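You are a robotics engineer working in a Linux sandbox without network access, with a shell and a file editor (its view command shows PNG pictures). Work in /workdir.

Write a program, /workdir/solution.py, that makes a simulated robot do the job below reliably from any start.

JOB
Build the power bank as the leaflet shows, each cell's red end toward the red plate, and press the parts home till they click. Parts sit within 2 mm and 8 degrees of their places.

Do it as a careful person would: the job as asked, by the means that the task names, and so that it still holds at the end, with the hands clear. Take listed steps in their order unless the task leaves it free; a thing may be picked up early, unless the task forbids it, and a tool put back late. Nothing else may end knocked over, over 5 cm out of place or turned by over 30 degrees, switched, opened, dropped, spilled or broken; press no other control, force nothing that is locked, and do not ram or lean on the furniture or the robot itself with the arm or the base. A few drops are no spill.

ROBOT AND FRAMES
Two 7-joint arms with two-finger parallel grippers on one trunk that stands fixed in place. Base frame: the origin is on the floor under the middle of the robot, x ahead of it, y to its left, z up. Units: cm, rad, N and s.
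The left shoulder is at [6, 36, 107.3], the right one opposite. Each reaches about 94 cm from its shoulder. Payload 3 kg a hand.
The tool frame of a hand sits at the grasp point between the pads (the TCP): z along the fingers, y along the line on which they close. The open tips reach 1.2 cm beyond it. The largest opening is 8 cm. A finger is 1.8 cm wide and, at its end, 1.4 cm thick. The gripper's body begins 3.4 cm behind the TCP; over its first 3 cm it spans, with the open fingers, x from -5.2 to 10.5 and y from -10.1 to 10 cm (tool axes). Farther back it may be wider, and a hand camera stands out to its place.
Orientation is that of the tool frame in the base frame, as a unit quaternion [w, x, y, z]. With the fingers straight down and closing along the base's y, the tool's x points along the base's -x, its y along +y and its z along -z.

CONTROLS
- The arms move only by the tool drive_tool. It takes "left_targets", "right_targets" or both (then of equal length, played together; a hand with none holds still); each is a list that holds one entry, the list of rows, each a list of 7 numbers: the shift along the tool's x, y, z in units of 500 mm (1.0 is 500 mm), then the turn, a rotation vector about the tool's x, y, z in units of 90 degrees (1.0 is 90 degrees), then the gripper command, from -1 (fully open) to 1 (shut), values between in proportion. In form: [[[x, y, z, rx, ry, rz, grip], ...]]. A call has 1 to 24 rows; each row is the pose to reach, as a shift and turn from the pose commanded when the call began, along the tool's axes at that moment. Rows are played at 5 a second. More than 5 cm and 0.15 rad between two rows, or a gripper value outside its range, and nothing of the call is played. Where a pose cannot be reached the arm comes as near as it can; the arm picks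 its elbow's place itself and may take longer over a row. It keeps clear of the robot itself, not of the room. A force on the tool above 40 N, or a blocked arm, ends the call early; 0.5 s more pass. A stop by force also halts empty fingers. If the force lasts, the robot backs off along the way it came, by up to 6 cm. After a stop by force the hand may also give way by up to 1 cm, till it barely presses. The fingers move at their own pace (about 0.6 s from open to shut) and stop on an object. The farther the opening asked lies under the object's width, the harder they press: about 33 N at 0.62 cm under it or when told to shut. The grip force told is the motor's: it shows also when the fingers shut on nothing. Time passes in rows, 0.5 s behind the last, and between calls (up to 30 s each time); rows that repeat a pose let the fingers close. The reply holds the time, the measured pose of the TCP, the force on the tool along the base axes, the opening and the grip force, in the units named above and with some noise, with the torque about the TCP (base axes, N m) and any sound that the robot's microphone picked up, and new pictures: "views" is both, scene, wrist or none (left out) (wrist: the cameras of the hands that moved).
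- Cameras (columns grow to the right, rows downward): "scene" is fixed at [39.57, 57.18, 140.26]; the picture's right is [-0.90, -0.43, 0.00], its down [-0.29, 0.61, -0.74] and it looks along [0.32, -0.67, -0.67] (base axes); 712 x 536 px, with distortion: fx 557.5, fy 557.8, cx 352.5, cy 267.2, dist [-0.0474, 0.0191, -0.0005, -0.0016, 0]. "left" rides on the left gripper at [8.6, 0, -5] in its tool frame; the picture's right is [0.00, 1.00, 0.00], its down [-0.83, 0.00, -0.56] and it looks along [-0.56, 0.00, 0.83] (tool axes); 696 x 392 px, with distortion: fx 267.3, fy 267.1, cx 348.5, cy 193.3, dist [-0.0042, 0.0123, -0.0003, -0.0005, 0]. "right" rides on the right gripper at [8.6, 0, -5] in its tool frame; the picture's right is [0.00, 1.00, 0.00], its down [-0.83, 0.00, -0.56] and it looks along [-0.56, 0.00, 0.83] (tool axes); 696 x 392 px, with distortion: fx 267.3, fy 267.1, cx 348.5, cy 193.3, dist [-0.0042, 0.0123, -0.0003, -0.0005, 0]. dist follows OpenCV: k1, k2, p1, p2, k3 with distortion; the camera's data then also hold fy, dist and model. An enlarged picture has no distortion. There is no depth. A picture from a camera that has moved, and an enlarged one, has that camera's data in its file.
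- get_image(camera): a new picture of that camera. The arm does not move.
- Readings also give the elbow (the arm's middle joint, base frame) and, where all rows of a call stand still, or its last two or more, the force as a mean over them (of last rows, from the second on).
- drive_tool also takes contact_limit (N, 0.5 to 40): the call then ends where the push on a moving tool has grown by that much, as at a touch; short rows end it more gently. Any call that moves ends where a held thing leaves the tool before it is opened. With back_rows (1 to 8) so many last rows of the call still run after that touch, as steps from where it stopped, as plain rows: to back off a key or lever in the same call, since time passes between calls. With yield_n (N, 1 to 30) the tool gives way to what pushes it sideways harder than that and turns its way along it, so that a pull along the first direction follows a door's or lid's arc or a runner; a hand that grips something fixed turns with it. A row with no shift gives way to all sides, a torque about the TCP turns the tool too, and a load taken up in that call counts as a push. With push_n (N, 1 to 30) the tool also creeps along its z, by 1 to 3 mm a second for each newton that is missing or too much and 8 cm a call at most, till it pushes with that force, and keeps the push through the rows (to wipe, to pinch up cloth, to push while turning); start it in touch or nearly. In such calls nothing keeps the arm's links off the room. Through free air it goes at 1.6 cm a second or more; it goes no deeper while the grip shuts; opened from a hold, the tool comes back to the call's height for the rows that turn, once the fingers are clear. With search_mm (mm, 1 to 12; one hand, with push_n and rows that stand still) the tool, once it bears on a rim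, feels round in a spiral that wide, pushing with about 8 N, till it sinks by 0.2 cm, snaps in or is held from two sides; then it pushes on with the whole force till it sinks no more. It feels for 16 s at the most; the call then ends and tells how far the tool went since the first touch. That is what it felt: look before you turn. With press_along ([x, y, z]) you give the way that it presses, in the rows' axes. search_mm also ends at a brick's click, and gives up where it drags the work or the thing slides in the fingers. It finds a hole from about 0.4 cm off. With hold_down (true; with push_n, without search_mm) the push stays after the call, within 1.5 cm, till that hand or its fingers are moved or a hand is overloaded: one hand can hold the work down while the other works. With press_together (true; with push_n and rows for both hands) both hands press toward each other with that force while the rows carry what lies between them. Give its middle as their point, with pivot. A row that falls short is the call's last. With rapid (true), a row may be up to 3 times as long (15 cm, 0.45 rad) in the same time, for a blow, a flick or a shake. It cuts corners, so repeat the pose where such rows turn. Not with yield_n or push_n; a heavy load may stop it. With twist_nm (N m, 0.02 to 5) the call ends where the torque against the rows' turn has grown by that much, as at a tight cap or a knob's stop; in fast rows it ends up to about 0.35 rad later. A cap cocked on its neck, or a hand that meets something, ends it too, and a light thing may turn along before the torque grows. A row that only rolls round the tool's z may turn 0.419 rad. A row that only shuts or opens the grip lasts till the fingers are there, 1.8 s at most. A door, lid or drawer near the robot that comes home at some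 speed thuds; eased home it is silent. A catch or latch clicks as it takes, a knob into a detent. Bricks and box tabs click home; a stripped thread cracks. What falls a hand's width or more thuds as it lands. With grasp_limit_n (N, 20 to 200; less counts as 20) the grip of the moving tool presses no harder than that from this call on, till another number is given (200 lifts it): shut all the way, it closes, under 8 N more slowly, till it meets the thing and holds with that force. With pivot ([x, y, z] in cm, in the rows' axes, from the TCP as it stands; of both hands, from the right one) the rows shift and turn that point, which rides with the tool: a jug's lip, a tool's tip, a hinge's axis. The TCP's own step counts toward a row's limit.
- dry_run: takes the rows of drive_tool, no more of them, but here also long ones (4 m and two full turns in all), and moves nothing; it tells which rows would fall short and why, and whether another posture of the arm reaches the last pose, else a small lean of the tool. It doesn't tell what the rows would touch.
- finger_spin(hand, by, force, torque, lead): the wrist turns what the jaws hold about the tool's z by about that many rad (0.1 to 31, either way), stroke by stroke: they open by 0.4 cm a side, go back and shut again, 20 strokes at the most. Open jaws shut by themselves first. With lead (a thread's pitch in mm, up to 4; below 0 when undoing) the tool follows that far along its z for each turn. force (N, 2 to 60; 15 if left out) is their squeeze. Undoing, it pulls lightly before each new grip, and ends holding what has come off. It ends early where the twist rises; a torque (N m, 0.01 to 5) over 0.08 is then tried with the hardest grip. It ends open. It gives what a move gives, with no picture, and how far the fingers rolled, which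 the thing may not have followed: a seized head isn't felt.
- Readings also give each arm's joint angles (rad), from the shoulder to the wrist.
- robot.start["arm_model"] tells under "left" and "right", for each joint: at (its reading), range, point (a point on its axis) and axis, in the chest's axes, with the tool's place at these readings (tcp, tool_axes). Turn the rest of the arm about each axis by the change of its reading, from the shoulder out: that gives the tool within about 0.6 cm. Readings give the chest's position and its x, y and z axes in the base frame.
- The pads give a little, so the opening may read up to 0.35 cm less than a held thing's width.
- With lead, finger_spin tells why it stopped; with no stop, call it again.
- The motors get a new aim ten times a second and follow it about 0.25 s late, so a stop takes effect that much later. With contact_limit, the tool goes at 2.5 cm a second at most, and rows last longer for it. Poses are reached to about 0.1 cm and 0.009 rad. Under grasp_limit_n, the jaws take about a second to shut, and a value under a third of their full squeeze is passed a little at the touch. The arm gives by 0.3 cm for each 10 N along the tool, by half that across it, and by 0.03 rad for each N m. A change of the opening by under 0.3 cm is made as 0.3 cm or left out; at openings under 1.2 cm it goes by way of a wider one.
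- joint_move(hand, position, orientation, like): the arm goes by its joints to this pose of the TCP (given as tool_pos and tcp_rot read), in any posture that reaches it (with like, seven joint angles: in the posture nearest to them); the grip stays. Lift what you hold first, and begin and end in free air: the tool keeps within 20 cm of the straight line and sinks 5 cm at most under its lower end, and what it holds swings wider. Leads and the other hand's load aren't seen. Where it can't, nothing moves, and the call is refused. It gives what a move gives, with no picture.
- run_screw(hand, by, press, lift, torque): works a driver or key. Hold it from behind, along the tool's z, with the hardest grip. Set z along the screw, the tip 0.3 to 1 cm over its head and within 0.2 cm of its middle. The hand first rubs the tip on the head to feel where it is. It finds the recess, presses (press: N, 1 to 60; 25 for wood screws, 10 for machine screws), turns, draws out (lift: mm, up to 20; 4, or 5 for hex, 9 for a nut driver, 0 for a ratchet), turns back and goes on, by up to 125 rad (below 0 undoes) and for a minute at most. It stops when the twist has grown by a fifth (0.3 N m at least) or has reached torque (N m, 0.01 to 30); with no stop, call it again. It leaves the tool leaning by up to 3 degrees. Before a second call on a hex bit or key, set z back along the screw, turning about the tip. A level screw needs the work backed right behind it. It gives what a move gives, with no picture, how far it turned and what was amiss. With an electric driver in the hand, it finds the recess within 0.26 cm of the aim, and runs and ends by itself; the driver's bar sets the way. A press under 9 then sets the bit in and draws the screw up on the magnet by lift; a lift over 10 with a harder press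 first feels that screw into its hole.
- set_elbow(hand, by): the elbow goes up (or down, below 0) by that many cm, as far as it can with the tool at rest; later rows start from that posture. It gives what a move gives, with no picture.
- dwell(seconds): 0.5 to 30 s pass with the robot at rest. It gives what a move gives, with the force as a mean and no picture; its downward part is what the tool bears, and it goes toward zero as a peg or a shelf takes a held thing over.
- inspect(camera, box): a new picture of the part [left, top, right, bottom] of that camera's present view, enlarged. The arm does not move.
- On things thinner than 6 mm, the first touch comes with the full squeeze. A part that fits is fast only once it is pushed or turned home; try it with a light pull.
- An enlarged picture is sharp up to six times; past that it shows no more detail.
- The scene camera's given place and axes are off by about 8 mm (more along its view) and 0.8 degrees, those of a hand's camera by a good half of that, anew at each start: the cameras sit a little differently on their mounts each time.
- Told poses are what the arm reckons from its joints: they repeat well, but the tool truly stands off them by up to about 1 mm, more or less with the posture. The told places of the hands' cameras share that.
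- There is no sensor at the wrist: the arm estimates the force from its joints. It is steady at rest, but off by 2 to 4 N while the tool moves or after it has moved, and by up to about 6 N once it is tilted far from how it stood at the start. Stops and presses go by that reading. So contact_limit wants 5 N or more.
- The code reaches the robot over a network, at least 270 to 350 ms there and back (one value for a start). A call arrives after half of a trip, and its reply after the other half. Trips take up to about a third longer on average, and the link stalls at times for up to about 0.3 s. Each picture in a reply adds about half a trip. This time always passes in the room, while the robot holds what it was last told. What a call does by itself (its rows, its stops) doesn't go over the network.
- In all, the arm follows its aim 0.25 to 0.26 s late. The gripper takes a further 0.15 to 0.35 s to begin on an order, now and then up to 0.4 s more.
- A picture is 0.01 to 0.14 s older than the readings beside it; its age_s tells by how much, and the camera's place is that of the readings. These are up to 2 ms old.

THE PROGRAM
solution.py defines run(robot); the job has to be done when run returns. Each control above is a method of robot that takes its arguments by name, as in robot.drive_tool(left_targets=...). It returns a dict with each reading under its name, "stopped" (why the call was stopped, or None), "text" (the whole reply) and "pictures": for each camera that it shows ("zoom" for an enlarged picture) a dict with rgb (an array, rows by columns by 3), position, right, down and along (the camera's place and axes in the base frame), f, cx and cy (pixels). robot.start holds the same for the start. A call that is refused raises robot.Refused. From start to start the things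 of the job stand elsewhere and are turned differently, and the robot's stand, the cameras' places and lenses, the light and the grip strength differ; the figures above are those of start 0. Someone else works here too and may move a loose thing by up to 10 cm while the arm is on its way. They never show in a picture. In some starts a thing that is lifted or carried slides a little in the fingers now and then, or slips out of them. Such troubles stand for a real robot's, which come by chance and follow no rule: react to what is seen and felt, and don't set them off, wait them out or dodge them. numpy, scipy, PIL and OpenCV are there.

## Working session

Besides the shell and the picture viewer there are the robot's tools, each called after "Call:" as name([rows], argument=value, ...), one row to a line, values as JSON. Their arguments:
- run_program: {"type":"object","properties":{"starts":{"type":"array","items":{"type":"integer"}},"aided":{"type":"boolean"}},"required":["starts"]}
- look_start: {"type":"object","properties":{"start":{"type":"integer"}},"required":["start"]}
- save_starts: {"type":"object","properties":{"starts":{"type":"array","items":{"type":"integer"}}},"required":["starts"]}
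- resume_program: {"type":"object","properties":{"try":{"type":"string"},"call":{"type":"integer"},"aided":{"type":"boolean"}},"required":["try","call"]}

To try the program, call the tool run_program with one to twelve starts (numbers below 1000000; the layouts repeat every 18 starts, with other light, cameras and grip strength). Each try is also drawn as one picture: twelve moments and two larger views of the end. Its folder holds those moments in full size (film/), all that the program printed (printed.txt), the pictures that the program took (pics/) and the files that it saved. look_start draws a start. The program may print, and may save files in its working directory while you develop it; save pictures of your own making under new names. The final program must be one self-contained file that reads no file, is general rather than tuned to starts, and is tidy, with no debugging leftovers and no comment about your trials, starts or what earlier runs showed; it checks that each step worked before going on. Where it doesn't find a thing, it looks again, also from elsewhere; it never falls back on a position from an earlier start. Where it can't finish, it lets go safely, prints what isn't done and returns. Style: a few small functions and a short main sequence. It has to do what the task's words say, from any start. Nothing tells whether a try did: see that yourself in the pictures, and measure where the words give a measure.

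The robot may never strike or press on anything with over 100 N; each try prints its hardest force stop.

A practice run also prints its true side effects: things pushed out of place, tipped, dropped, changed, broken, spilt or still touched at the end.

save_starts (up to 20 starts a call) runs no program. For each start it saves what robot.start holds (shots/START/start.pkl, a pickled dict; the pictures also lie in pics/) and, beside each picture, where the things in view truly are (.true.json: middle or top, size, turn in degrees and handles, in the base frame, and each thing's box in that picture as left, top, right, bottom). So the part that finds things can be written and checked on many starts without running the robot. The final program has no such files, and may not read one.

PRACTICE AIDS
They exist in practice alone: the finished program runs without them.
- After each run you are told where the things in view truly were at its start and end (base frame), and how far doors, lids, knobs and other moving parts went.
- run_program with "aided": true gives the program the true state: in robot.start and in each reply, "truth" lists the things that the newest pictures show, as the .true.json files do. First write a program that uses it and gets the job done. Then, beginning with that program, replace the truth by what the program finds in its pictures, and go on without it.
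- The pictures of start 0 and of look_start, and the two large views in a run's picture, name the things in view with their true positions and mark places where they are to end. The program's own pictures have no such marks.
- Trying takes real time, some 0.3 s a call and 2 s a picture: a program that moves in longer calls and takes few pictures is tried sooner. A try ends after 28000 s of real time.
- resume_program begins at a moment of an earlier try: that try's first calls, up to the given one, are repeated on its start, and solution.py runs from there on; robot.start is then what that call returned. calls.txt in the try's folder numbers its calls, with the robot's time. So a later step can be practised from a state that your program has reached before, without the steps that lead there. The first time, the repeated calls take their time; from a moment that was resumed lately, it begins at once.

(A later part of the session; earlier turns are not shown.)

```bash
cd /workdir && cat src/g_bench.py src/e_sight.py
```

```text
# ---------------------------------------------------------------- the bench

class Bench:
    """What is known of the table, the assembly and the loose parts, and the looks that keep it up to date."""

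    def __init__(self, robot):
        self.robot, self.arms = robot, [Arm(robot, "left", 1), Arm(robot, "right", -1)]
        self.level, self.surveys = 74.0, 0  # a usual table's height, till it is measured
        self.case, self.fitted, self.candidates, self.racked, self.tried = None, [], {}, [], []
        self.bare, self.mats, self.ground, self.leaflet = None, None, None, np.zeros((0, 3))

    def assembly(self):
        return [self.case] + [Thing(kind, self.case.pose @ seat) for kind, seat in self.fitted]

    def assembly_shape(self):
        return built(len(self.fitted))

    def missing(self, kind):
        return len(kind.seats) - sum(each is kind for each, _ in self.fitted)

    def clicked(self):
        """Whether a click was heard since the last part was fitted."""
        return any(arm.clicks for arm in self.arms)

    def note_fitted(self, thing, seat):
        self.candidates[thing.kind].remove(thing)
        self.fitted.append((thing.kind, seat))
        for arm in self.arms:
            arm.clicks = 0

    def loose(self):
        return [thing for kind, things in self.candidates.items() for thing in things[:self.missing(kind)]]

    def others(self, thing):
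        return [other for other in self.assembly() + self.loose() if other is not thing]

    def lid_under(self, thing):
        """The lid if the thing lies on it, else None."""
        lids = [other for other in self.others(thing) if other.kind is LID]
        return next((lid for lid in lids if lid.spans(thing.place) and lid.place[2] < thing.place[2]), None)

    def floor_under(self, thing):
        """The least height at which the thing can lie."""
        lid = self.lid_under(thing)
        return lid.place[2] + LID.size[2] / 2 - 0.05 if lid else self.level

    def obstacles(self, thing):
        """Points that the hand has to keep clear of when it moves the thing; it may touch what a flat one lies on."""
        sunk, on_lid = 0.2 * thing.flat * Z, self.lid_under(thing) is not None
        clouds = [other.cloud - sunk * (on_lid and other.kind is LID) for other in self.others(thing)]
        return np.vstack([self.ground - sunk] + clouds)

    def free_spots(self, thing):
        """Up to three places on bare table where both arms have room to work."""
        room = depth_in(self.bare)
        for other in self.others(thing):
            for point in other.cloud[::97]:
                room = np.minimum(room, np.linalg.norm((PLAN - point)[..., :2], axis=2))
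        merit = np.minimum(room, 6) - 0.12 * np.linalg.norm(PLAN - (54, 0, 0), axis=2)
        merit, spots = np.where(room > thing.kind.radius + 1, merit, -np.inf), []
        while len(spots) < 3 and merit.max() > -np.inf:
            spots.append(PLAN[divmod(merit.argmax(), merit.shape[1])])
            merit[np.linalg.norm(PLAN - spots[-1], axis=2) < 10] = -np.inf
        return [spot + self.level * Z for spot in spots]

    def clear_of_leaflet(self, tool):
        return hand_gaps(apply(inverse(tool), self.leaflet), 8).min(initial=1) > 0.1

    def effort(self, arm, tool):
        return arm.strain(tool) if self.clear_of_leaflet(tool) else np.inf

    def park(self, arm):
        if distance(arm.pose(), arm.home, 10) > 2:
            self.cross(arm, arm.home, rest=0)
        if arm.twist() > 0.3:
            arm.unwind()

    def travel(self, arm, goal, rest=4):
        """Brings an arm to a pose, with the other arm out of its way."""
        for each in self.arms:
            if each is not arm or arm.twist() > 1.1 and arm.read("gripper_force") < 5:
                self.park(each)
        self.cross(arm, goal, rest)

    def cross(self, arm, goal, rest):
        """Moves an arm to a pose by a way that leads over the parts and round the leaflet."""
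        start = arm.pose()
        for back in range(0, 16, 2):
            ends = [shift(-back, 0, max(self.level + 7 + back - pose[2, 3], 0)) @ pose for pose in (start, goal)]
            if all(map(self.clear_of_leaflet, arm.line(*ends))):
                break
        legs = [leg for leg in itertools.pairwise([start, *ends, goal]) if distance(*leg, 10) > 1e-6]
        step = 2.5 if arm.read("gripper_force") > 5 else 4.5
        arm.follow([pose for leg in legs for pose in arm.line(*leg, step)], rest)

    def overview(self):
        """Pictures of the whole table, from other places each time."""
        pictures, self.surveys = [], self.surveys + 1
        ahead, aside = 4 * np.sin(np.array([2.0, 1.3]) * (self.surveys - 2))
        for arm, (x, slant) in itertools.product(self.arms, ((52, 0.18), (76, 0.38))):
            self.travel(arm, looking_at((x + ahead, (19 + aside) * arm.side, self.level), 39, 0, slant))
            arm.lens.pose = arm.pose() @ MOUNT
            pictures.append(arm.photo(arm.lens.on_level([[100, 10], [596, 280]], self.level), 2.5))
        return pictures

    def find_case(self, pictures, area):
        """Finds the case with what is fitted so far, and maybe the next part: where it was, else near there."""
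        if self.case:
            pictures = sorted(pictures, key=lambda picture: -picture.shows(around(self.case.cloud, 8)).mean())[:2]
            area = area & (np.linalg.norm((PLAN - self.case.place)[..., :2], axis=2) < 12)
        for count in (len(self.fitted), len(self.fitted) + 1):
            kind = Kind("assembly", built(count), [], [])
            rise = shift(z=(kind.size[2] - CASE.size[2]) / 2)
            unmoved = (match([each], kind, self.case.pose @ rise, LEVEL) for each in pictures if self.case)
            elsewhere = (thing for each in pictures for thing in search(each.fresh(), kind, self.level, area))
            if found := distinct(unmoved, 0.55) or distinct(elsewhere):
                self.case = Thing(CASE, self.levelled(found[0].pose), found[0].score)
                return
        if not self.case:
            raise Trouble("the case was not found")

    def calibrate(self):
        """Finds how each hand camera sits on its mount and tints its pictures, with the case as the target."""
        pictures, self.case = self.overview(), None
        self.find_case(pictures, self.map_table(pictures))
        for arm in self.arms[::-1]:
            pictures = []
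            for away in (36, 20):
                self.travel(*self.viewpoints([arm], self.case.place, away, [0.0])[0], rest=6)
                pictures.insert(0, arm.photo(np.vstack([self.case.cloud + 1.5 * k for k in SIGNS])))
            arm.grip(2.5)
            opening = arm.grip(2.5)
            fingers = arm.photo(apply(arm.pose(), finger_shape(opening).cloud()))
            arm.opening = 8.0
            arm.correction, self.case = fit_camera(fingers, arm.pose(), opening, pictures, self.case)
            if self.case.score < 0.45:
                raise Trouble(f"the {arm.name} camera could not be calibrated")
            pixels = pictures[0].project(apply(self.case.pose, paint(WHITE, 16, 3, -0.1).cloud()))
            floor = pictures[0].sample(pictures[0].rgb, pixels)
            arm.white = arm.white * np.median(floor / floor.mean(1, keepdims=True), 0)
        self.level = self.case.place[2] - CASE.size[2] / 2

    def survey(self):
        """Maps the table and finds the assembly and all parts that are still to be fitted."""
        pictures, before = self.overview(), self.case
        area = self.map_table(pictures)
        self.find_case(pictures, area)
        for picture, thing in itertools.product(pictures, self.assembly()[1:]):
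            picture.blank(thing)
        for rack in [] if self.racked else self.find(RACK, pictures, area, [])[:1]:
            self.racked = [Thing(kind, rack.pose @ shift(x), 0.8) for kind, x in zip((MINUS, PLUS, MINUS), RACK_SLOTS)]
        inside = [Thing(thing.kind, self.case.pose @ inverse(before.pose) @ thing.pose, 0.7)
                  for thing in self.loose() if before.spans(thing.place)]
        for kind in sorted(filter(self.missing, STEPS), key=lambda kind: -kind.radius):
            self.candidates[kind] = self.find(kind, pictures, area, self.racked + inside)

    def find(self, kind, pictures, area, expected):
        """Candidates for a kind, the likeliest first; less likely places are searched only while too few are found."""
        found = [self.weighed(thing) for thing in expected if thing.kind is kind]
        on_case = (abs(apply(inverse(self.case.pose), PLAN))[..., :2] < CASE.size[:2] / 2 + 0.5).all(2)
        usual, crowded = STANDS.get(kind, 0), self.mats | on_case
        passes = [(~crowded, usual, 0, 0.75), (crowded, usual, 0.1, 0.75), (area, 0.5 * (not usual), 0.1, 0.6),
                  (on_case, 2.2, 0.15, 0.6)]
        for part, height, handicap, good in passes:
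            if len(distinct(found, good)) < max(self.missing(kind), 1):
                found += [self.weighed(thing, handicap) for each in pictures
                          for thing in search(each, kind, self.level + height, area & part)]
        return distinct(found, 0.3)

    def weighed(self, thing, handicap=0.0):
        """The candidate with a lower score if it lies within a larger part, or where one has been tried before."""
        within = any(other.score > 0.6 and other.kind.radius > thing.kind.radius and other.spans(thing.place)
                     for other in self.loose())
        tries = sum(other.kind is thing.kind and np.linalg.norm(other.place - thing.place) < 1 for other in self.tried)
        return Thing(thing.kind, thing.pose, 0.3 + (thing.score - handicap - 0.22 * within - 0.3) / (1 + tries))

    def map_table(self, pictures):
        """Notes where the table is bare and how high mats and leaflet stand; gives the area in which parts can lie."""
        self.bare = np.any([bare_table(picture, self.level) for picture in pictures], 0)
        white = np.any([on_plan(picture, picture.colours[WHITE], self.level) for picture in pictures], 0)
        foot, length = leaflet_foot(self.bare, white)
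        behind, along, _ = np.moveaxis(apply(inverse(foot), PLAN), 2, 0) * (length > 20)  # else it is a mat's edge
        leaflet = (0 < behind) & (behind < 14) & (abs(along) < length / 2 + 1)
        self.mats = ~self.bare & (depth_in(depth_in(~opened(self.bare, 1)) < 4.5) < 6)
        ground = PLAN + (self.level + np.where(leaflet, 1.9 * behind, 0.4 * self.mats))[..., None] * Z
        self.ground, self.leaflet = ground.reshape(-1, 3), ground[::4, ::4][leaflet[::4, ::4]]
        outline = cv2.convexHull(cv2.findNonZero(opened(self.bare, 1).astype(np.uint8)))
        table = cv2.fillConvexPoly(np.zeros(behind.shape, np.uint8), outline, 1) > 0
        return table & ~self.bare & ~((behind > 0) & (abs(along) < length / 2 + 1 + behind / 2))

    def viewpoints(self, arms, point, away, sides=(-0.8, 0.8)):
        """The first of the arms that can look at the point, with easy poses to do so from about these sides."""
        turns, slants = np.reshape(np.meshgrid(spread(2 * PI, 0.2), (0.45, 0.6, 0.8, 0.95)), (2, -1))
        for least, arm in itertools.product((25, 1), arms):
            yaws = heading(point - arm.shoulder) + turns
            tools = np.array([looking_at(point, away, yaw, slant) for yaw, slant in zip(yaws, slants)])
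            costs, chosen = [self.effort(arm, tool) for tool in tools] + 4 * abs(slants - 0.6), []
            if np.isfinite(costs).sum() > least:
                for side in sides:
                    chosen.append((costs + abs(turns - side - 0.7 * np.sin(2 * self.surveys - 4))).argmin())
                    costs = costs + 20 * np.maximum(1 - abs(turns - turns[chosen[-1]]), 0)
                yaw = arm.numbers(arm.pose())[6]
                return [(arm, tool) for tool in sorted(tools[chosen], key=lambda tool: abs(arm.numbers(tool)[6] - yaw))]
        raise Trouble("no camera can get near enough")

    def look(self, thing):
        """Two close pictures of a thing from different sides."""
        arms = sorted(self.arms, key=lambda arm: np.linalg.norm(thing.place - arm.shoulder)
                      + 0.3 * distance(arm.pose(), thing.pose, 0))
        pictures = []
        for arm, tool in self.viewpoints(arms, thing.place, 16 + thing.kind.radius / 2):
            arm.opening = 8.0
            self.travel(arm, tool)
            pictures.append(arm.photo(around(thing.cloud, 2.5)))
        return pictures

    def case_in(self, picture, with_next=False):
        """The case's pose by a close picture of the assembly."""
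        shape = built(len(self.fitted) + with_next)
        pose = locate(picture, shape, self.levelled(self.case.pose), (0.2, 0.2, 0.04, 0.005, 0.005, 0.03))
        if edge_support(picture, shape, pose) < 0.42:
            raise CaseMoved("the case is not where it was")
        return pose

    def look_for_case(self, arm):
        self.travel(*self.viewpoints([arm], self.case.place, 36, [0.0])[0])
        self.find_case([arm.photo(around(self.case.cloud, 11), 2.5)], True)

    def levelled(self, pose):
        """The nearest pose at which the case stands on the table."""
        return shift(*pose[:2, 3], self.level + CASE.size[2] / 2) @ turn(heading(pose[:3, 0]) * Z)


def around(points, margin):
    return np.vstack([points[::7] + margin * k * axis for k in SIGNS for axis in (X, Y)])


# ---------------------------------------------------------------- finding things

PLAN = np.stack(np.meshgrid(np.arange(22, 102, 0.25), np.arange(-56, 60, 0.25), 0.0, indexing="ij"), -1)[:, :, 0]
LEVEL = (0.5, 0.5, 0.4, 0.03, 0.03, 0.2)  # leeway of a thing that rests on a level
FREE = (0.5, 0.5, 0.5, 0.15, 0.15, 0.2)
KNOWN = (0.2, 0.2, 0.06, 0.02, 0.02, 0.04)
IN_HAND = (0.1, 0.1, 0.03, 0.03, 0.03, 0.03)


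@dataclass(eq=False)
class Thing:
    kind: Kind
    pose: np.ndarray
    score: float = 1.0

    def __lt__(self, other):
        return self.score < other.score

    @property
    def place(self):
        return self.pose[:3, 3]

    @property
    def cloud(self):
        return apply(self.pose, self.kind.cloud)

    @property
    def underside(self):
        """The height of the middle of the face on which it rests."""
        return self.place[2] - self.kind.size[abs(self.pose[2, :3]).argmax()] / 2

    @property
    def flat(self):
        return np.ptp(self.cloud[:, 2]) < 0.6

    def spans(self, point, margin=0.0):
        """Whether the point lies within the thing's outline, seen from above."""
        outline = cv2.convexHull(self.cloud[:, :2].astype(np.float32))
        return cv2.pointPolygonTest(outline, (float(point[0]), float(point[1])), True) > -margin


def match(pictures, kind, pose, leeway, reach=0.3):
    """The thing of that kind that the pictures show near the pose, with its score."""
    poses = refine(pictures, kind.shape, pose, leeway, reach)
    scores = [rate(picture, kind.shape, each) for picture, each in zip(pictures, poses)]
    return Thing(kind, np.mean(poses, 0), np.mean(scores))


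def resting(pictures, kind, pose, reach):
    """The match of a thing that should lie in plain view, and is likelier level and upright than not."""
    thing = match(pictures, kind, pose, LEVEL, reach)
    if pictures[1:] and (leaning := match(pictures, kind, pose, FREE, reach)).score > 1.08 * thing.score:
        thing = leaning
    in_view = np.mean([picture.shows(thing.cloud[::5]) for picture in pictures])
    return Thing(kind, thing.pose, thing.score * min(0.1 + in_view, 1) ** 2 - 0.03 * (1 - thing.pose[2, 2]) ** 2)


def nearby(pose):
    """The pose and six beside it, from which a match may get past a neighbouring edge."""
    return [pose] + [pose @ shift(*0.15 * k * axis) for axis in (X, Y, Z) for k in SIGNS]


def identify(pictures, kind, foot, span, turns=None, known=()):
    """The best match of a thing that rests within span of the point foot and is none of the known things."""
    step = 0.1 if kind.radius < 5 else 0.2
    taken = [each.place for each in known if each.kind is kind]
    guesses = scan(pictures[0], kind.shape, turns or kind.rests, foot, span, step, taken)
    tried, best = [], Thing(kind, shift(*foot), 0.0)
    for score, pose in guesses:
        if len(tried) == 4 * len(pictures) or score < max(0.6, guesses[0][0] - 0.08):
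            break
        if all(np.linalg.norm(pose[:3] - (other @ twin)[:3]) > 0.7 for other in tried for twin in kind.twins):
            tried.append(pose)
            thing = resting(pictures[:1], kind, pose, 2.5 * step)
            best = max(best, resting(pictures, kind, thing.pose, 0.35) if pictures[1:] else thing)
    return best


def shows_through(picture, thing, shape, pose):
    """Whether the picture shows those edges of the shape that the thing would hide if it were there."""
    pose = locate(picture, shape, pose, KNOWN)
    hidden = ~picture.behind(thing.kind.shape, thing.pose).shows(apply(pose, shape.cloud()))
    return edge_support(picture, shape.only(hidden), pose) > 0.6


def right_way_round(pictures, meter):
    """The meter's pose or the reversed one, by whether the end that is seen best bears the digits."""
    picture, pose = max(itertools.product(pictures, (meter.pose, meter.pose @ turn(PI * Y))),
                        key=lambda view: unit(view[0].pose[:3, 3] - meter.place) @ view[1][:3, 2])
    face = np.stack(np.meshgrid(spread(0.8, 0.03), spread(1.6, 0.03), METER.size[2] / 2), -1).reshape(-1, 3)
    pixels = picture.project(apply(locate(picture, METER.shape, pose, KNOWN), face))
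    shades = picture.sample(picture.rgb, pixels).mean(1)
    return pose if np.percentile(shades, 15) < 0.6 * np.percentile(shades, 90) else pose @ turn(PI * Y)


def search(picture, kind, level, area):
    """Matches of a kind wherever the picture shows its colours within the area (a mask on the plan)."""
    colours = [colour for colour in kind.shape.colours() if colour not in (DARK, GREEN)] or [DARK]
    found, span = [], 3.5 if kind.radius < 5 else 7
    while len(found) < 80:
        coloured = on_plan(picture, sum(picture.colours[colour] for colour in colours), level + 0.6)
        spots = PLAN[opened(area & coloured, 0)]
        if not len(spots):
            break
        near = spots[abs(spots - spots[0]).max(1) <= 2 * span - 2]
        centre = np.clip((near.min(0) + near.max(0)) / 2, spots[0] - span + 1, spots[0] + span - 1)
        found.append(identify([picture], kind, centre + level * Z, span))
        if found[-1].score > 0.6:
            picture.blank(found[-1])
        else:
            area = area & (abs(PLAN - centre).max(2) > span - 0.5)
    return found


def distinct(things, least=0.4):
    """The fair ones of these matches, the best first, and only one at a place."""
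    kept = []
    for thing in sorted(things, reverse=True):
        if thing.score > least and not any(other.spans(thing.place, 0.3) for other in kept):
            kept.append(thing)
    return kept


def on_plan(picture, mask, level):
    return picture.sample(mask.astype(np.uint8), picture.project(PLAN + level * Z), cv2.BORDER_CONSTANT) > 0


def bare_table(picture, level):
    """Where on the plan the picture shows the table's own colour."""
    tint = picture.sample(cv2.GaussianBlur(picture.rgb, (0, 0), 1.5), picture.project(PLAN + level * Z))
    tint, green = tint / (tint.sum(2, keepdims=True) + 1), on_plan(picture, picture.colours[GREEN], level)
    return green & (np.linalg.norm(tint - np.median(tint[green], 0), axis=2) < 0.035) if green.any() else green


def opened(mask, radius):
    """The parts of a mask on the plan that are at least twice that wide."""
    return ndimage.binary_opening(mask, np.ones((1 + round(8 * radius), 2 + round(8 * radius))))


def depth_in(mask):
    """For each point of the plan, how far inside the mask it lies."""
    return ndimage.distance_transform_edt(mask) / 4


def leaflet_foot(bare, white):
    """The longest line at which the bare table ends at something white: a frame on its middle, and its length."""
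    goes_on = np.mean([np.roll(bare, -rows, 0) for rows in range(8, 48, 2)], 0) > 0.35
    points = np.vstack([PLAN[np.roll(bare, 5, 0) & white & ~np.roll(white, 1, 0) & ~goes_on], PLAN[-1, -1]])
    best = np.zeros((0, 3)), 0.0
    for angle in spread(1.4, 0.01):
        local = apply(turn(-angle * Z), points)
        on_line = abs(local[::4, None, 0] - local[:, 0]) < 0.3
        best = max(best, (local[on_line[on_line.sum(1).argmax()]], angle), key=lambda line: len(line[0]))
    local, angle = best
    local = local[np.argsort(local[:, 1])]
    local = max(np.split(local, np.flatnonzero(np.diff(local[:, 1]) > 5) + 1), key=len)
    return turn(angle * Z) @ shift(local[:, 0].mean() - 0.7, (local[0, 1] + local[-1, 1]) / 2), np.ptp(local[:, 1])


def fit_camera(fingers, tool, opening, pictures, case):
    """The camera's offset from its told pose, from a picture of the fingers and two of the case; also the case."""
    shape, upright, fingers.cover = finger_shape(opening), shift(*-tool[:3, 3]) @ tool, join([])
    levels = [shift(z=z) @ upright for z in sorted(spread(3, 0.2), key=abs)]
    guesses = scan(fingers, shape, levels, tool[:3, 3], 1.6, 0.08)
    seen = max((refine([fingers], shape, pose, (1, 1, 1, 1e-4, 1e-4, 1e-4))[0] for _, pose in guesses[:5]),
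               key=lambda pose: rate(fingers, shape, pose))
    offset = (inverse(fingers.told) @ tool @ inverse(seen) @ fingers.pose)[:3, 3]
    for picture in pictures:
        picture.pose = picture.told @ shift(*offset)
    case = identify(pictures[:1], CASE, case.place - 0.4 * Z, 4).pose

    def poses(numbers):
        placed = tool, nudged(case, numbers[6:]), shift(*numbers[12:]) @ nudged(case, numbers[6:])
        correction = nudged(np.eye(4), numbers)
        return [inverse(each.told @ correction) @ pose for each, pose in zip([fingers] + pictures, placed)]

    views = [(fingers, shape)] + [(picture, CASE.shape) for picture in pictures]
    leeway = [1] * 3 + [0.01] * 3 + [1] * 3 + [1e-3, 1e-3, 0.1] + [0.03] * 3
    case = shift(*case[:3, 3]) @ turn(heading(case[:3, 0]) * Z)
    numbers = align(views, poses, leeway, (12, 10, 8, 6, 4, 3, 2, 2), np.r_[offset, np.zeros(12)])
    score = min(rate(picture, shape, picture.pose @ pose) for (picture, shape), pose in zip(views, poses(numbers)))
    return nudged(np.eye(4), numbers), Thing(CASE, nudged(case, numbers[6:]), score)
```

```bash
cd /workdir && cat src/c_picture.py src/b_parts.py
```

```text
# ---------------------------------------------------------------- pictures and matching

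# Hue (degrees, from and to), saturation and brightness of each colour.
COLOURS = {WHITE: (0, 360, 0, 0.2, 78, 999), DARK: (0, 360, 0, 0.4, 0, 150), RED: (330, 18, 0.3, 1, 35, 999),
           ORANGE: (5, 34, 0.4, 1, 50, 999), YELLOW: (28, 66, 0.45, 1, 40, 999), GREEN: (95, 185, 0.15, 1, 20, 999),
           TEAL: (170, 205, 0.3, 1, 30, 999), BLUE: (203, 240, 0.42, 1, 30, 999), NAVY: (205, 250, 0.16, 0.6, 12, 115),
           PURPLE: (242, 295, 0.22, 1, 30, 999), BLACK: (0, 360, 0, 1, 0, 95)}
WAYS = np.arange(8) * PI / 8


def mosaic(tiles):
    """Joins enlargements that were taken from one place at one zoom, and evens out their brightness."""
    centres = np.array([[tile["cx"], tile["cy"]] for tile in tiles])
    corners = np.round(centres.max(0) - centres).astype(int)
    rgb = np.zeros((*corners.max(0)[::-1] + tiles[0]["rgb"].shape[:2], 3), np.float32)
    for tile, (left, top) in zip(tiles, corners):
        place = rgb[top:top + tile["rgb"].shape[0], left:left + tile["rgb"].shape[1]]
        gain = np.sqrt((place.sum() + 1) / (tile["rgb"][place > 0].sum() + 1))
        rgb /= gain
        place[:] = tile["rgb"] * gain
    return {**tiles[-1], "rgb": rgb, "cx": centres[:, 0].max(), "cy": centres[:, 1].max()}


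class Picture:
    """A hand camera's picture; correction is the camera's offset from its told pose, white its colour cast."""

    def __init__(self, data, correction=np.eye(4), white=1.0):
        self.rgb = np.asarray(data["rgb"] / white, np.float32)
        self.focal, self.centre = data["f"], np.array([data["cx"], data["cy"]])
        self.told = shift(*data["position"])
        self.told[:3, :3] = Rotation.from_matrix(np.array([data["right"], data["down"], data["along"]]).T).as_matrix()
        self.pose = self.told @ correction
        self.smooth = cv2.GaussianBlur(20 * np.sqrt(self.rgb + 15), (0, 0), 0.9)
        self.grain = 0.15 + np.median(np.linalg.norm(np.gradient(self.smooth[::3], axis=1), axis=2))
        self.spread, self.cover = {}, join([])

    def fresh(self):
        """A copy with colours of its own."""
        picture = copy.copy(self)
        picture.colours = copy.deepcopy(self.colours)
        return picture

    def behind(self, shape, pose):
        """The same picture, in which that shape is known to hide what lies behind it."""
        picture = copy.copy(self)
        picture.cover = self.cover + shape.only([]).moved(inverse(self.pose) @ pose)
        return picture

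    @cached_property
    def colours(self):
        hue, saturation, value = cv2.split(cv2.cvtColor(cv2.GaussianBlur(self.rgb, (0, 0), 0.9), cv2.COLOR_RGB2HSV))
        return {colour: (((hue - h0) % 360 <= (h1 - h0 - 0.01) % 360) & (s0 <= saturation) & (saturation <= s1)
                         & (v0 <= value) & (value <= v1)).astype(np.uint8)
                for colour, (h0, h1, s0, s1, v0, v1) in COLOURS.items()}

    @cached_property
    def ridges(self):
        """For eight directions, how clear an edge lies across them (0 to 100)."""
        down, right = np.gradient(self.smooth / self.grain, axis=(0, 1))
        xx, xy, yy = (np.einsum("ijk,ijk->ij", a, b) for a, b in ((right, right), (right, down), (down, down)))
        across = (1.5 * np.cos(2 * way) * (xx - yy) + 3 * np.sin(2 * way) * xy - (xx + yy) / 2 for way in WAYS)
        return [(100 * clarity(np.sqrt(np.maximum(each, 0)))).astype(np.uint8) for each in across]

    def widened(self, radius):
        """The ridges, each spread by about that many pixels."""
        if radius not in self.spread:
            size = (2 * radius + 1,) * 2
            self.spread[radius] = [cv2.blur(cv2.dilate(each, np.ones(size)), size) for each in self.ridges]
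        return self.spread[radius]

    def pixels(self, points):
        """Pixels of points given in the camera's frame."""
        return points[..., :2] / np.maximum(points[..., 2:], 0.1) * self.focal + self.centre

    def project(self, points):
        return self.pixels((points - self.pose[:3, 3]) @ self.pose[:3, :3])

    def scale(self, point):
        """Pixels to the cm at that point."""
        return self.focal / max((point - self.pose[:3, 3]) @ self.pose[:3, 2], 3)

    def on_level(self, pixels, level):
        """Where the rays through these pixels meet a level plane."""
        flat = (np.asarray(pixels, float) - self.centre) / self.focal
        rays = np.concatenate([flat, np.ones_like(flat[..., :1])], -1) @ self.pose[:3, :3].T
        return self.pose[:3, 3] + rays * (level - self.pose[2, 3]) / np.minimum(rays[..., 2:], -1e-3)

    def inside(self, pixels, margin=3):
        return ((pixels > margin) & (pixels < np.array(self.rgb.shape[1::-1]) - 1 - margin)).all(-1)

    def shows(self, points):
        local = apply(inverse(self.pose), points)
        return self.inside(self.pixels(local)) & ~self.cover.hides(local, np.zeros(3))

    def blank(self, thing):
        """Takes a known thing's colours out, so that it is not found again."""
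        hull = cv2.convexHull(np.clip(self.project(thing.cloud), -9999, 9999).astype(np.int32))
        for colour in thing.kind.shape.colours():
            cv2.fillConvexPoly(self.colours[colour], hull, 0)

    def sample(self, image, pixels, border=cv2.BORDER_REPLICATE):
        grid = pixels.reshape(len(pixels), -1, 2).astype(np.float32)
        values = cv2.remap(image, grid, None, cv2.INTER_LINEAR, borderMode=border)
        return values.reshape(pixels.shape[:-1] + image.shape[2:])


def clarity(contrast):
    """0 for a contrast within the picture's grain, up to 1 for a plain edge."""
    return np.clip(1 - 1.8 / np.maximum(contrast, 0.1), 0, 0.8) / 0.8


class Edges:
    """The visible edge points of a shape in a picture, with the picture's contrast across each of them."""

    def __init__(self, picture, shape, in_camera, reach, most=900):
        eye = inverse(in_camera)[:3, 3]
        points, tangents, _, outline = shape.painted(EDGE).seen_from(eye)
        keep = np.flatnonzero(picture.inside(picture.pixels(apply(in_camera, points))))
        keep = keep[::1 + len(keep) // most]
        keep = keep[~picture.cover.hides(apply(in_camera, points[keep]), np.zeros(3))]
        self.picture, self.points, self.outline, self.reach = picture, points[keep], outline[keep], int(reach)
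        self.pixels = picture.pixels(apply(in_camera, self.points))
        along = unit(picture.pixels(apply(in_camera, self.points + 0.01 * tangents[keep])) - self.pixels)
        self.normals = along[:, ::-1] * [1, -1]
        self.contrast = np.zeros((0, 2 * self.reach + 3))
        if len(keep):
            line = self.pixels[:, None] + np.arange(-self.reach - 2, self.reach + 3)[:, None] * self.normals[:, None]
            strips = [picture.sample(picture.smooth, line + side * along[:, None]) for side in (-3, -1.5, 0, 1.5, 3)]
            profile = np.mean(strips, 0)
            across = np.linalg.norm(profile[:, 2:] - profile[:, :-2], axis=2) / 2
            lengthwise = np.linalg.norm(strips[-1] - strips[0], axis=2)[:, 1:-1] / 6
            self.contrast = np.sqrt(np.maximum(across ** 2 - 2 * lengthwise ** 2, 0)) / picture.grain

    def offsets(self, in_camera):
        """How many pixels each point moves across its edge if the shape has that pose."""
        return ((self.picture.pixels(apply(in_camera, self.points)) - self.pixels) * self.normals).sum(1)

    def nearest(self):
        """For each point the offset of the likeliest edge in the picture, and a weight."""
        before, middle, after = self.contrast[:, :-2], self.contrast[:, 1:-1], self.contrast[:, 2:]
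        steps = np.arange(-self.reach, self.reach + 1)
        peaks = (middle >= before) & (middle > after) & (middle > 1.8)
        merit = peaks * np.sqrt(middle) * np.exp(-(steps / self.reach) ** 2)
        best = np.arange(len(merit)), merit.argmax(1)
        bend = np.minimum(before[best] - 2 * middle[best] + after[best], -1e-6)
        weight = peaks[best] * np.minimum(middle[best] / 6, 1) * np.where(self.outline, 1, 0.6)
        return steps[best[1]] + np.clip((before[best] - after[best]) / (2 * bend), -0.5, 0.5), weight


def jacobian(function, at):
    here = function(at)
    return here, np.array([(function(at + step) - here) / 1e-4 for step in 1e-4 * np.eye(len(at))]).T


def align(views, poses_of, leeway, reaches=(6, 4, 3, 2), start=None):
    """Finds the numbers for which poses_of(numbers) lays the shapes of the views on the edges of their pictures.

    A view is (picture, shape); poses_of gives each shape's pose in its camera; leeway is each number's prior.
    """
    leeway = np.asarray(leeway, float)
    numbers = np.zeros(len(leeway)) if start is None else np.array(start, float)
    for reach in reaches:
        edges = [Edges(picture, shape, pose, reach) for (picture, shape), pose in zip(views, poses_of(numbers))]
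        wanted, weight = np.hstack([each.nearest() for each in edges])
        _, slopes = jacobian(lambda at: np.hstack([e.offsets(pose) for e, pose in zip(edges, poses_of(at))]), numbers)
        step = np.zeros(len(numbers))
        for scale in np.geomspace(reach / 2, max(0.7, reach / 6), 6):
            trust = weight / (1 + ((slopes @ step - wanted) / scale) ** 2) ** 2 / 9
            step = np.linalg.solve(slopes.T * trust @ slopes + np.diag(leeway ** -2),
                                   slopes.T @ (trust * wanted) - numbers / leeway ** 2)
        numbers = numbers + step
    return numbers


def refine(pictures, shape, pose, leeway, reach=0.3):
    """The poses within reach of the given one at which the shape fits each picture; they differ by small shifts."""
    def placed(numbers):
        offsets = np.reshape(np.r_[0, 0, 0, numbers[6:]], (-1, 3))
        return [shift(*offset) @ nudged(pose, numbers) for offset in offsets - offsets.mean(0)]

    def in_cameras(numbers):
        return [inverse(picture.pose) @ each for picture, each in zip(pictures, placed(numbers))]

    most = np.clip(reach * pictures[-1].scale(pose[:3, 3]), 3, 40)
    reaches = np.geomspace(most, 2, 2 + int(2 * np.log(most))).round()
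    views = [(picture, shape) for picture in pictures]
    return placed(align(views, in_cameras, [*leeway, *[0.07] * 3 * len(views[1:])], reaches))


def edge_support(picture, shape, pose):
    """From 0 to 1, how well the picture shows the shape's edges at that pose."""
    edges = Edges(picture, shape, inverse(picture.pose) @ pose, 2, most=400)
    offsets, weight = edges.nearest()
    support = (weight > 0) * clarity(edges.contrast[:, 2:5].max(1)) ** 0.5 * np.exp(-(offsets / 1.8) ** 2)
    return np.average(support, weights=1 + edges.outline) if len(support) > 10 else 0.0


def rate(picture, shape, pose):
    """From 0 to 1, how well the picture shows the shape's edges and colours there; from near, edges tell more."""
    points, _, colours, _ = shape.thinned(0, 150).seen_from(apply(inverse(pose), picture.pose[:3, 3]))
    pixels, shown = picture.project(apply(pose, points)), picture.shows(apply(pose, points))
    shares, weights = [0.5], [1e-6]
    for colour in np.unique(colours[shown]):
        shares.append(picture.sample(picture.colours[colour], pixels[shown & (colours == colour)]).mean())
        weights.append(np.sqrt((shown & (colours == colour)).sum()))
    least = np.interp(picture.scale(pose[:3, 3]), (22, 35), (0, 0.4))
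    return edge_support(picture, shape, pose) * (least + (1 - least) * np.average(shares, weights=weights))


def locate(picture, shape, pose, leeway):
    """The pose at which the shape fits best, sought from places in ever wider rings round the given one."""
    best, lengthwise = (-1, pose), heading(pose[:3, int(abs(pose[2, 0]) > 0.7)])
    for radius, count, handicap in ((0, 1, 0), (0.15, 4, 0), (0.45, 8, 0.15)):
        if handicap and best[0] > 0.62:
            break
        for angle in lengthwise + np.linspace(0, 2 * PI, count, endpoint=False):
            start = shift(radius * np.cos(angle), radius * np.sin(angle)) @ pose
            fit = refine([picture], shape, start, leeway, 0.2)[0]
            best = max(best, (edge_support(picture, shape, fit) - handicap, fit), key=lambda pair: pair[0])
    return best[1]


def stencil(picture, shape, pose, level):
    """Where on the level the shape's visible samples appear, in which layer each is looked up, and its weight."""
    points, tangents, colours, _ = shape.seen_from(apply(inverse(pose), picture.pose[:3, 3]))
    pixels, edge = picture.project(apply(pose, points)), colours == EDGE
    way = np.round(heading((picture.project(apply(pose, points + 0.01 * tangents)) - pixels).T) * 8 / PI + 4) % 8
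    weights = (colours == colours[:, None]).sum(1) ** -0.5
    weights *= np.where(edge, 0.6 / weights[edge].sum(initial=1e-9), 0.4 / weights[~edge].sum(initial=1e-9))
    return np.c_[picture.on_level(pixels, level)[:, :2], np.where(edge, way, 7 + colours), weights]


def scan(picture, shape, turns, centre, span, step, taken=()):
    """Lays the shape, in each of these turns, on every untaken place of a square; gives the best as (score, pose)."""
    shape = shape.thinned(140, 50)
    half, rim = round(span / step), round(1.7 * np.linalg.norm(shape.cloud(), axis=1).max() / step) + 2
    level = centre[2] + turns[0][2, 3]
    ticks = np.arange(-half - rim, half + rim + 1) * step
    places = np.stack(np.meshgrid(centre[0] + ticks, centre[1] + ticks, level, indexing="ij"), -1)[:, :, 0]
    grid, places = picture.project(places), places[rim:-rim, rim:-rim].reshape(-1, 3)
    untaken = (np.linalg.norm(places[:, None] - np.reshape(taken, (-1, 3)), axis=2) > 0.8).all(1)
    colours = [100 * picture.sample(picture.colours[colour], grid, cv2.BORDER_CONSTANT) for colour in COLOURS]
    widened = picture.widened(round(step * picture.scale(centre)))
    layers = np.array([picture.sample(each, grid, cv2.BORDER_CONSTANT) for each in widened] + colours, np.float32)
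    windows = np.lib.stride_tricks.sliding_window_view(layers / 100, (2 * half + 1,) * 2, axis=(1, 2))
    found = []
    for each in turns:
        rows = stencil(picture, shape, shift(*centre) @ each, level)
        x, y = np.clip(np.round((rows[:, :2] - centre[:2]) / step).astype(int) + rim, 0, 2 * rim).T
        scores = np.tensordot(rows[:, 3].astype(np.float32), windows[rows[:, 2].astype(int), x, y], 1).ravel() * untaken
        found.append((scores.max(), shift(*places[scores.argmax(), :2], centre[2]) @ each))
    return sorted(found, key=lambda pair: -pair[0])


# ---------------------------------------------------------------- the kit

SIGNS = (-1, 1)
SLOTS = (-8.65, -1.8, 5.05)
BAYS = (-5.225, 1.625)
RACK_SLOTS = (-4.2, 0, 4.2)


def on_top(_, normal):
    return normal[2] > 0.5


def case_shape():
    shell = block(WHITE, 18.4, 5, 0, 0.8, corner=0.4, bevel=0, foot=0.08)
    shapes = [shell.unpainted(on_top).see_through(), recess(18, 4.6, 0.35, 0.8, corner=0.2)]
    shapes += [solid(18.2, 4.8, 0.1, 0.2), paint(WHITE, 18, 4.4, 0.3), recess(3.26, 4.06, 0.2, 0.35, 7.2)]
    shapes += [solid(17.8, 0.17, 0.2, 0.79, y=2.4 * k) + solid(0.17, 4.4, 0.2, 0.79, x=9.1 * k) for k in SIGNS]
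    shapes += [bay.only(abs(bay.samples[:, 4]) > 0.9) for x in BAYS for bay in [recess(4.06, 4.6, 0.2, 0.35, x)]]
    for x, y in itertools.product((-2.5, -1.1), (-1.1, 1.1)):
        shapes += [mark(0.6, 0.14, 0.35, x, y), mark(0.14, 0.6, 0.35, x, y), paint(RED, 0.1, 0.1, 0.35, x, y)]
    for x in SLOTS:
        shapes += [block(WHITE, 0.2, 0.35, 0.35, 0.78, x + 0.25 * k, y, bevel=0)
                   for k in SIGNS for y in (-2.12, 0, 2.12)]
        shapes += [recess(0.3, 4.32, 0.2, 0.35, x)]
    return join(shapes)


def cradle_shape(length=4.0, width=4.46, height=1.07, floor=0.15, wall=0.18, rib=0.28):
    walls = [block(DARK, length, thick, floor, height, y=k * (width - wall) / 2, bevel=0.04)
             for k, thick in ((-1, wall), (0, rib), (1, wall))]
    return join(walls) + block(DARK, length, width, 0, floor, foot=0.14)


def plate_shape(colour, thick=0.24, width=4.26, height=1.9, disc=0.9, level=1.07):
    body = block(colour, thick, width, 0, height, bevel=0.05)
    body = body.only((body.samples[:, 2] > 0.1) | (abs(body.samples[:, 1]) > 1.9))  # rack and slot hide its lower edge
    body = body.unpainted(lambda at, _: (at[2] < 0.65) | (np.hypot(abs(at[1]) - 1.1, at[2] - level) < 0.55))
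    discs = join(mark(disc, disc, thick / 2, 0, 1.1 * k, disc / 2) for k in SIGNS)
    return body + join(discs.moved(shift(z=level) @ turn(k * PI / 2 * Y)) for k in SIGNS)


def cell_shape(across=1.83, half=3.22, band=0.78, nub=0.8, rounding=0.16):
    body = block(PURPLE, across, across, -half, half - band, corner=across / 2, bevel=0, foot=rounding)
    tip = block(DARK, nub, nub, half, half + 0.06, corner=nub / 2).painted(EDGE)
    red_end = block(RED, across, across, -half, band - half, corner=across / 2, bevel=0, foot=rounding)
    ends = red_end + mark(1.3, 1.3, half, corner=0.65)
    return (body + tip + ends.moved(turn(PI * X))).moved(shift(-0.03) @ turn(PI / 2 * Y))


def clamp_shape(length=1.4, width=4.46, height=1.11, top=0.15, leg=0.18):
    legs = join(block(YELLOW, length, leg, 0, height - top, y=k * (width - leg) / 2, bevel=0.03) for k in SIGNS)
    return legs + block(YELLOW, length, width, height - top, height, bevel=0.03)


def board_shape(length=3.2, width=4.0, top=0.46, frame=0.62, height=1.09):
    ports = join(block(WHITE, 1.3, 1.3, top, height, 0.95, y, bevel=0.04) for y in SIGNS)
    sockets = recess(1.36, 2.26, top, frame, -0.7, 0.6) + recess(1.06, 1.06, top, frame, -0.7, -1.3)
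    rim = block(DARK, 1.8, width, top, frame, -0.7, corner=0.11, bevel=0).painted(EDGE).see_through()
    base = block(GREEN, length, width, 0, top, corner=0.11, bevel=0.03, foot=0.12).unpainted(on_top)
    patches = [paint(GREEN, 1, 2, top, -0.7, 0.6), paint(GREEN, 0.7, 0.7, top, -0.7, -1.3),
               paint(DARK, 1.6, 0.1, frame, -0.7, -0.65), paint(DARK, 0.1, 3.7, frame, -1.49),
               paint(DARK, 0.1, 3.7, frame, 0.08)]
    return ports.unpainted(lambda _, normal: normal[2] < 0.5) + sockets + rim + base + join(patches)


def switch_shape(side=1.0, body=1.22, knob=0.5, height=1.61, bevel=0.07):
    return block(BLUE, side, side, 0, body, bevel=bevel) + block(DARK, knob, knob, body, height, corner=knob / 2)


def meter_shape(length=1.3, width=2.2, height=1.6):
    body = block(WHITE, length, width, 0, height, corner=0.07, bevel=0.04, foot=0.12)
    digits = join(mark(0.92, 0.71, height, y=0.465 * k, corner=0.12) for k in SIGNS)
    glass = join(paint(BLACK, 1, 0.1, height, y=y) for y in (-0.92, 0, 0.92))
    return body.unpainted(on_top) + digits + glass


def lid_shape(height=1.84, bevel=0.1):
    hollows = [recess(1.66, 2.56, height - 0.1, height, 6.5, 0.7), mark(1.2, 1.9, height - 0.1, 6.5, 0.7),
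               recess(1.26, 1.26, height - 0.1, height, 6.5, -1.5, 0.63), mark(0.6, 0.6, height - 0.1, 6.5, -1.5, 0.3)]
    shell = block(TEAL, 18.4, 5, 0, height, corner=0.4, bevel=bevel)
    return shell.see_through() + join(hollows) + solid(18.1, 4.7, 0.1, height - 0.11, corner=0.4)


def finger_shape(opening):
    """The two fingers in the tool's frame, with edges on their tips only."""
    tip = join(block(colour, 1.76, 3, low, high, y=-0.3, corner=0.4, bevel=0)
               for colour, low, high in ((DARK, 0, 0.95), (WHITE, 0.95, 1.44)))
    heel = block(DARK, 1.76, 0.5, 0, 0.83, y=-0.275, bevel=0)
    tip = Shape(tip.samples[tip.samples[:, 1] > -0.525],
                [np.vstack([planes, [0, -1, 0, -0.525]]) for planes in tip.solids])
    finger = tip + heel.only(heel.samples[:, 1] < -0.515) + solid(1.76, 3, 0.84, 2.5, y=-2.03)
    return join(finger.moved(turn(angle * Z) @ turn(PI / 2 * X) @ shift(z=opening / 2)) for angle in (0, PI))


@dataclass
class Faces:
    """Two opposite faces to grip: the way from one to the other, and the box that they bound."""
    axis: int
    size: tuple
    middle: tuple = (0, 0, 0)
    cost: float = 0.0


class Kind:
    """A kind of part, with its frame in its middle. A seat is the middle of its underside in the case, and a yaw."""

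    def __init__(self, name, shape, seats, faces, spin=(Z, 1), drop=0.0, clicks=False):
        cloud = shape.cloud()
        self.name, self.faces, self.drop, self.clicks, self.size = name, faces, drop, clicks, np.ptp(cloud, axis=0)
        self.shape = shape.moved(shift(z=self.size[2] / 2 - cloud[:, 2].max()))
        self.cloud = self.shape.cloud()
        self.seats = [shift(x, y, z + self.size[2] / 2 - 0.4) @ turn(yaw * Z) for x, y, z, yaw in seats]
        self.twins = [turn(spin[0] * 2 * PI * k / spin[1]) for k in range(spin[1])]
        self.radius = np.linalg.norm(self.size) / 2

    @cached_property
    def rests(self):
        """All the ways it can lie on a level, upright ones first, as poses over the origin."""
        found, count = [], 12 * int(1 + np.sqrt(self.radius) * 2.2)
        for tip in [turn(PI / 2 * quarters) for quarters in (0 * X, X, -X, Y, -Y, 2 * X)]:
            height = abs(tip[2, :3]) @ self.size
            steady = height < min(2.9, 4 * min(self.size)) and (tip[2, 2] > 0.5 or self.radius < 4.5)
            for yaw in np.arange(count * steady) * 2 * PI / count:
                pose = shift(z=height / 2) @ turn(yaw * Z) @ tip
                if not found or all(abs(found - pose @ twin).max((1, 2)).min() > 0.01 for twin in self.twins):
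                    found.append(pose)
        return found


PLATE_FACES = [Faces(0, (0.24, 4.26, 1.9)), Faces(1, (0.24, 4.26, 1.9), cost=3)]
CASE = Kind("case", case_shape(), [(0, 0, 0, 0)], [Faces(1, (16, 5, 0.8))])
CRADLE = Kind("cradle", cradle_shape(), [(x, 0, 0.2, 0) for x in BAYS],
              [Faces(1, (4, 4.46, 1.07)), Faces(1, (4, 0.28, 1.07), cost=1), Faces(0, (4, 0.28, 1.07), cost=2)], (Z, 2))
MINUS = Kind("minus plate", plate_shape(DARK), [(x, 0, 0.2, 0) for x in SLOTS[::2]], PLATE_FACES, (Z, 2))
PLUS = Kind("plus plate", plate_shape(RED), [(SLOTS[1], 0, 0.2, 0)], PLATE_FACES, (Z, 2))
RACK = Kind("plates", join(plate_shape(colour).moved(shift(x)) for colour, x in zip((DARK, RED, DARK), RACK_SLOTS)),
            [], [], (Z, 2))
CELL = Kind("cell", cell_shape(), [(x, 1.1 * k, 0.35, yaw) for x, yaw in zip(BAYS, (0, PI)) for k in SIGNS],
            [Faces(0, (6.5, 1.2, 1.5)), Faces(1, (6, 1.84, 0.5), cost=4)], (X, 24), drop=1.4)
CLAMP = Kind("clamp", clamp_shape(), [(x, 0, 1.27, 0) for x in BAYS],
             [Faces(1, (1.4, 4.46, 1.11)), Faces(0, (1.4, 4.46, 1.11), cost=2)], (Z, 2), clicks=True)
BOARD = Kind("board", board_shape(), [(7.2, 0, 0.2, 0)],
             [Faces(1, (1.3, 3.3, 0.63), (0.95, 0, 0.23)), Faces(1, (3.2, 4, 0.5), (0, 0, -0.3), cost=2),
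              Faces(0, (3.2, 4, 1.09), cost=2)])
SWITCH = Kind("switch", switch_shape(), [(6.5, -1.3, 0.66, 0)],
              [Faces(1, (1, 1, 1.22), (0, 0, -0.2)), Faces(2, (0.5, 0.5, 1.61), cost=2)], (Z, 4), drop=0.1, clicks=True)
METER = Kind("meter", meter_shape(), [(6.5, 0.6, 0.66, 0)],
             [Faces(axis, (1.3, 2.2, 1.6)) for axis in range(3)], (Z, 2), drop=0.4, clicks=True)
LID = Kind("lid", lid_shape(), [(0, 0, 0.8, 0)], [Faces(1, (16, 5, 1.84))], clicks=True)
WINDOW = Kind("window", block(NAVY, 1.6, 2.5, 0, 0.25, corner=0.1, bevel=0.04), [(6.5, 0.7, 2.54, 0)],
              [Faces(axis, (1.6, 2.5, 0.25)) for axis in range(2)], (Z, 2), drop=0.2, clicks=True)
BUTTON = Kind("button", block(ORANGE, 1.2, 1.2, 0, 0.35, corner=0.6, bevel=0.03), [(6.5, -1.5, 2.54, 0)],
              [Faces(1, (0.8, 1.2, 0.35))], (Z, 12), drop=0.1, clicks=True)
STEPS = (CRADLE, MINUS, PLUS, CELL, CLAMP, BOARD, SWITCH, METER, LID, BUTTON, WINDOW)
ORDER = [(kind, seat) for kind in STEPS for seat in kind.seats]
STANDS = {RACK: 0.4, BOARD: 1.1, WINDOW: 1.1, BUTTON: 1.1}  # how high their holders carry them


def built(count):
    """The shape of the case with that many parts in it."""
    return CASE.shape + join(kind.shape.moved(seat) for kind, seat in ORDER[:count])
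```

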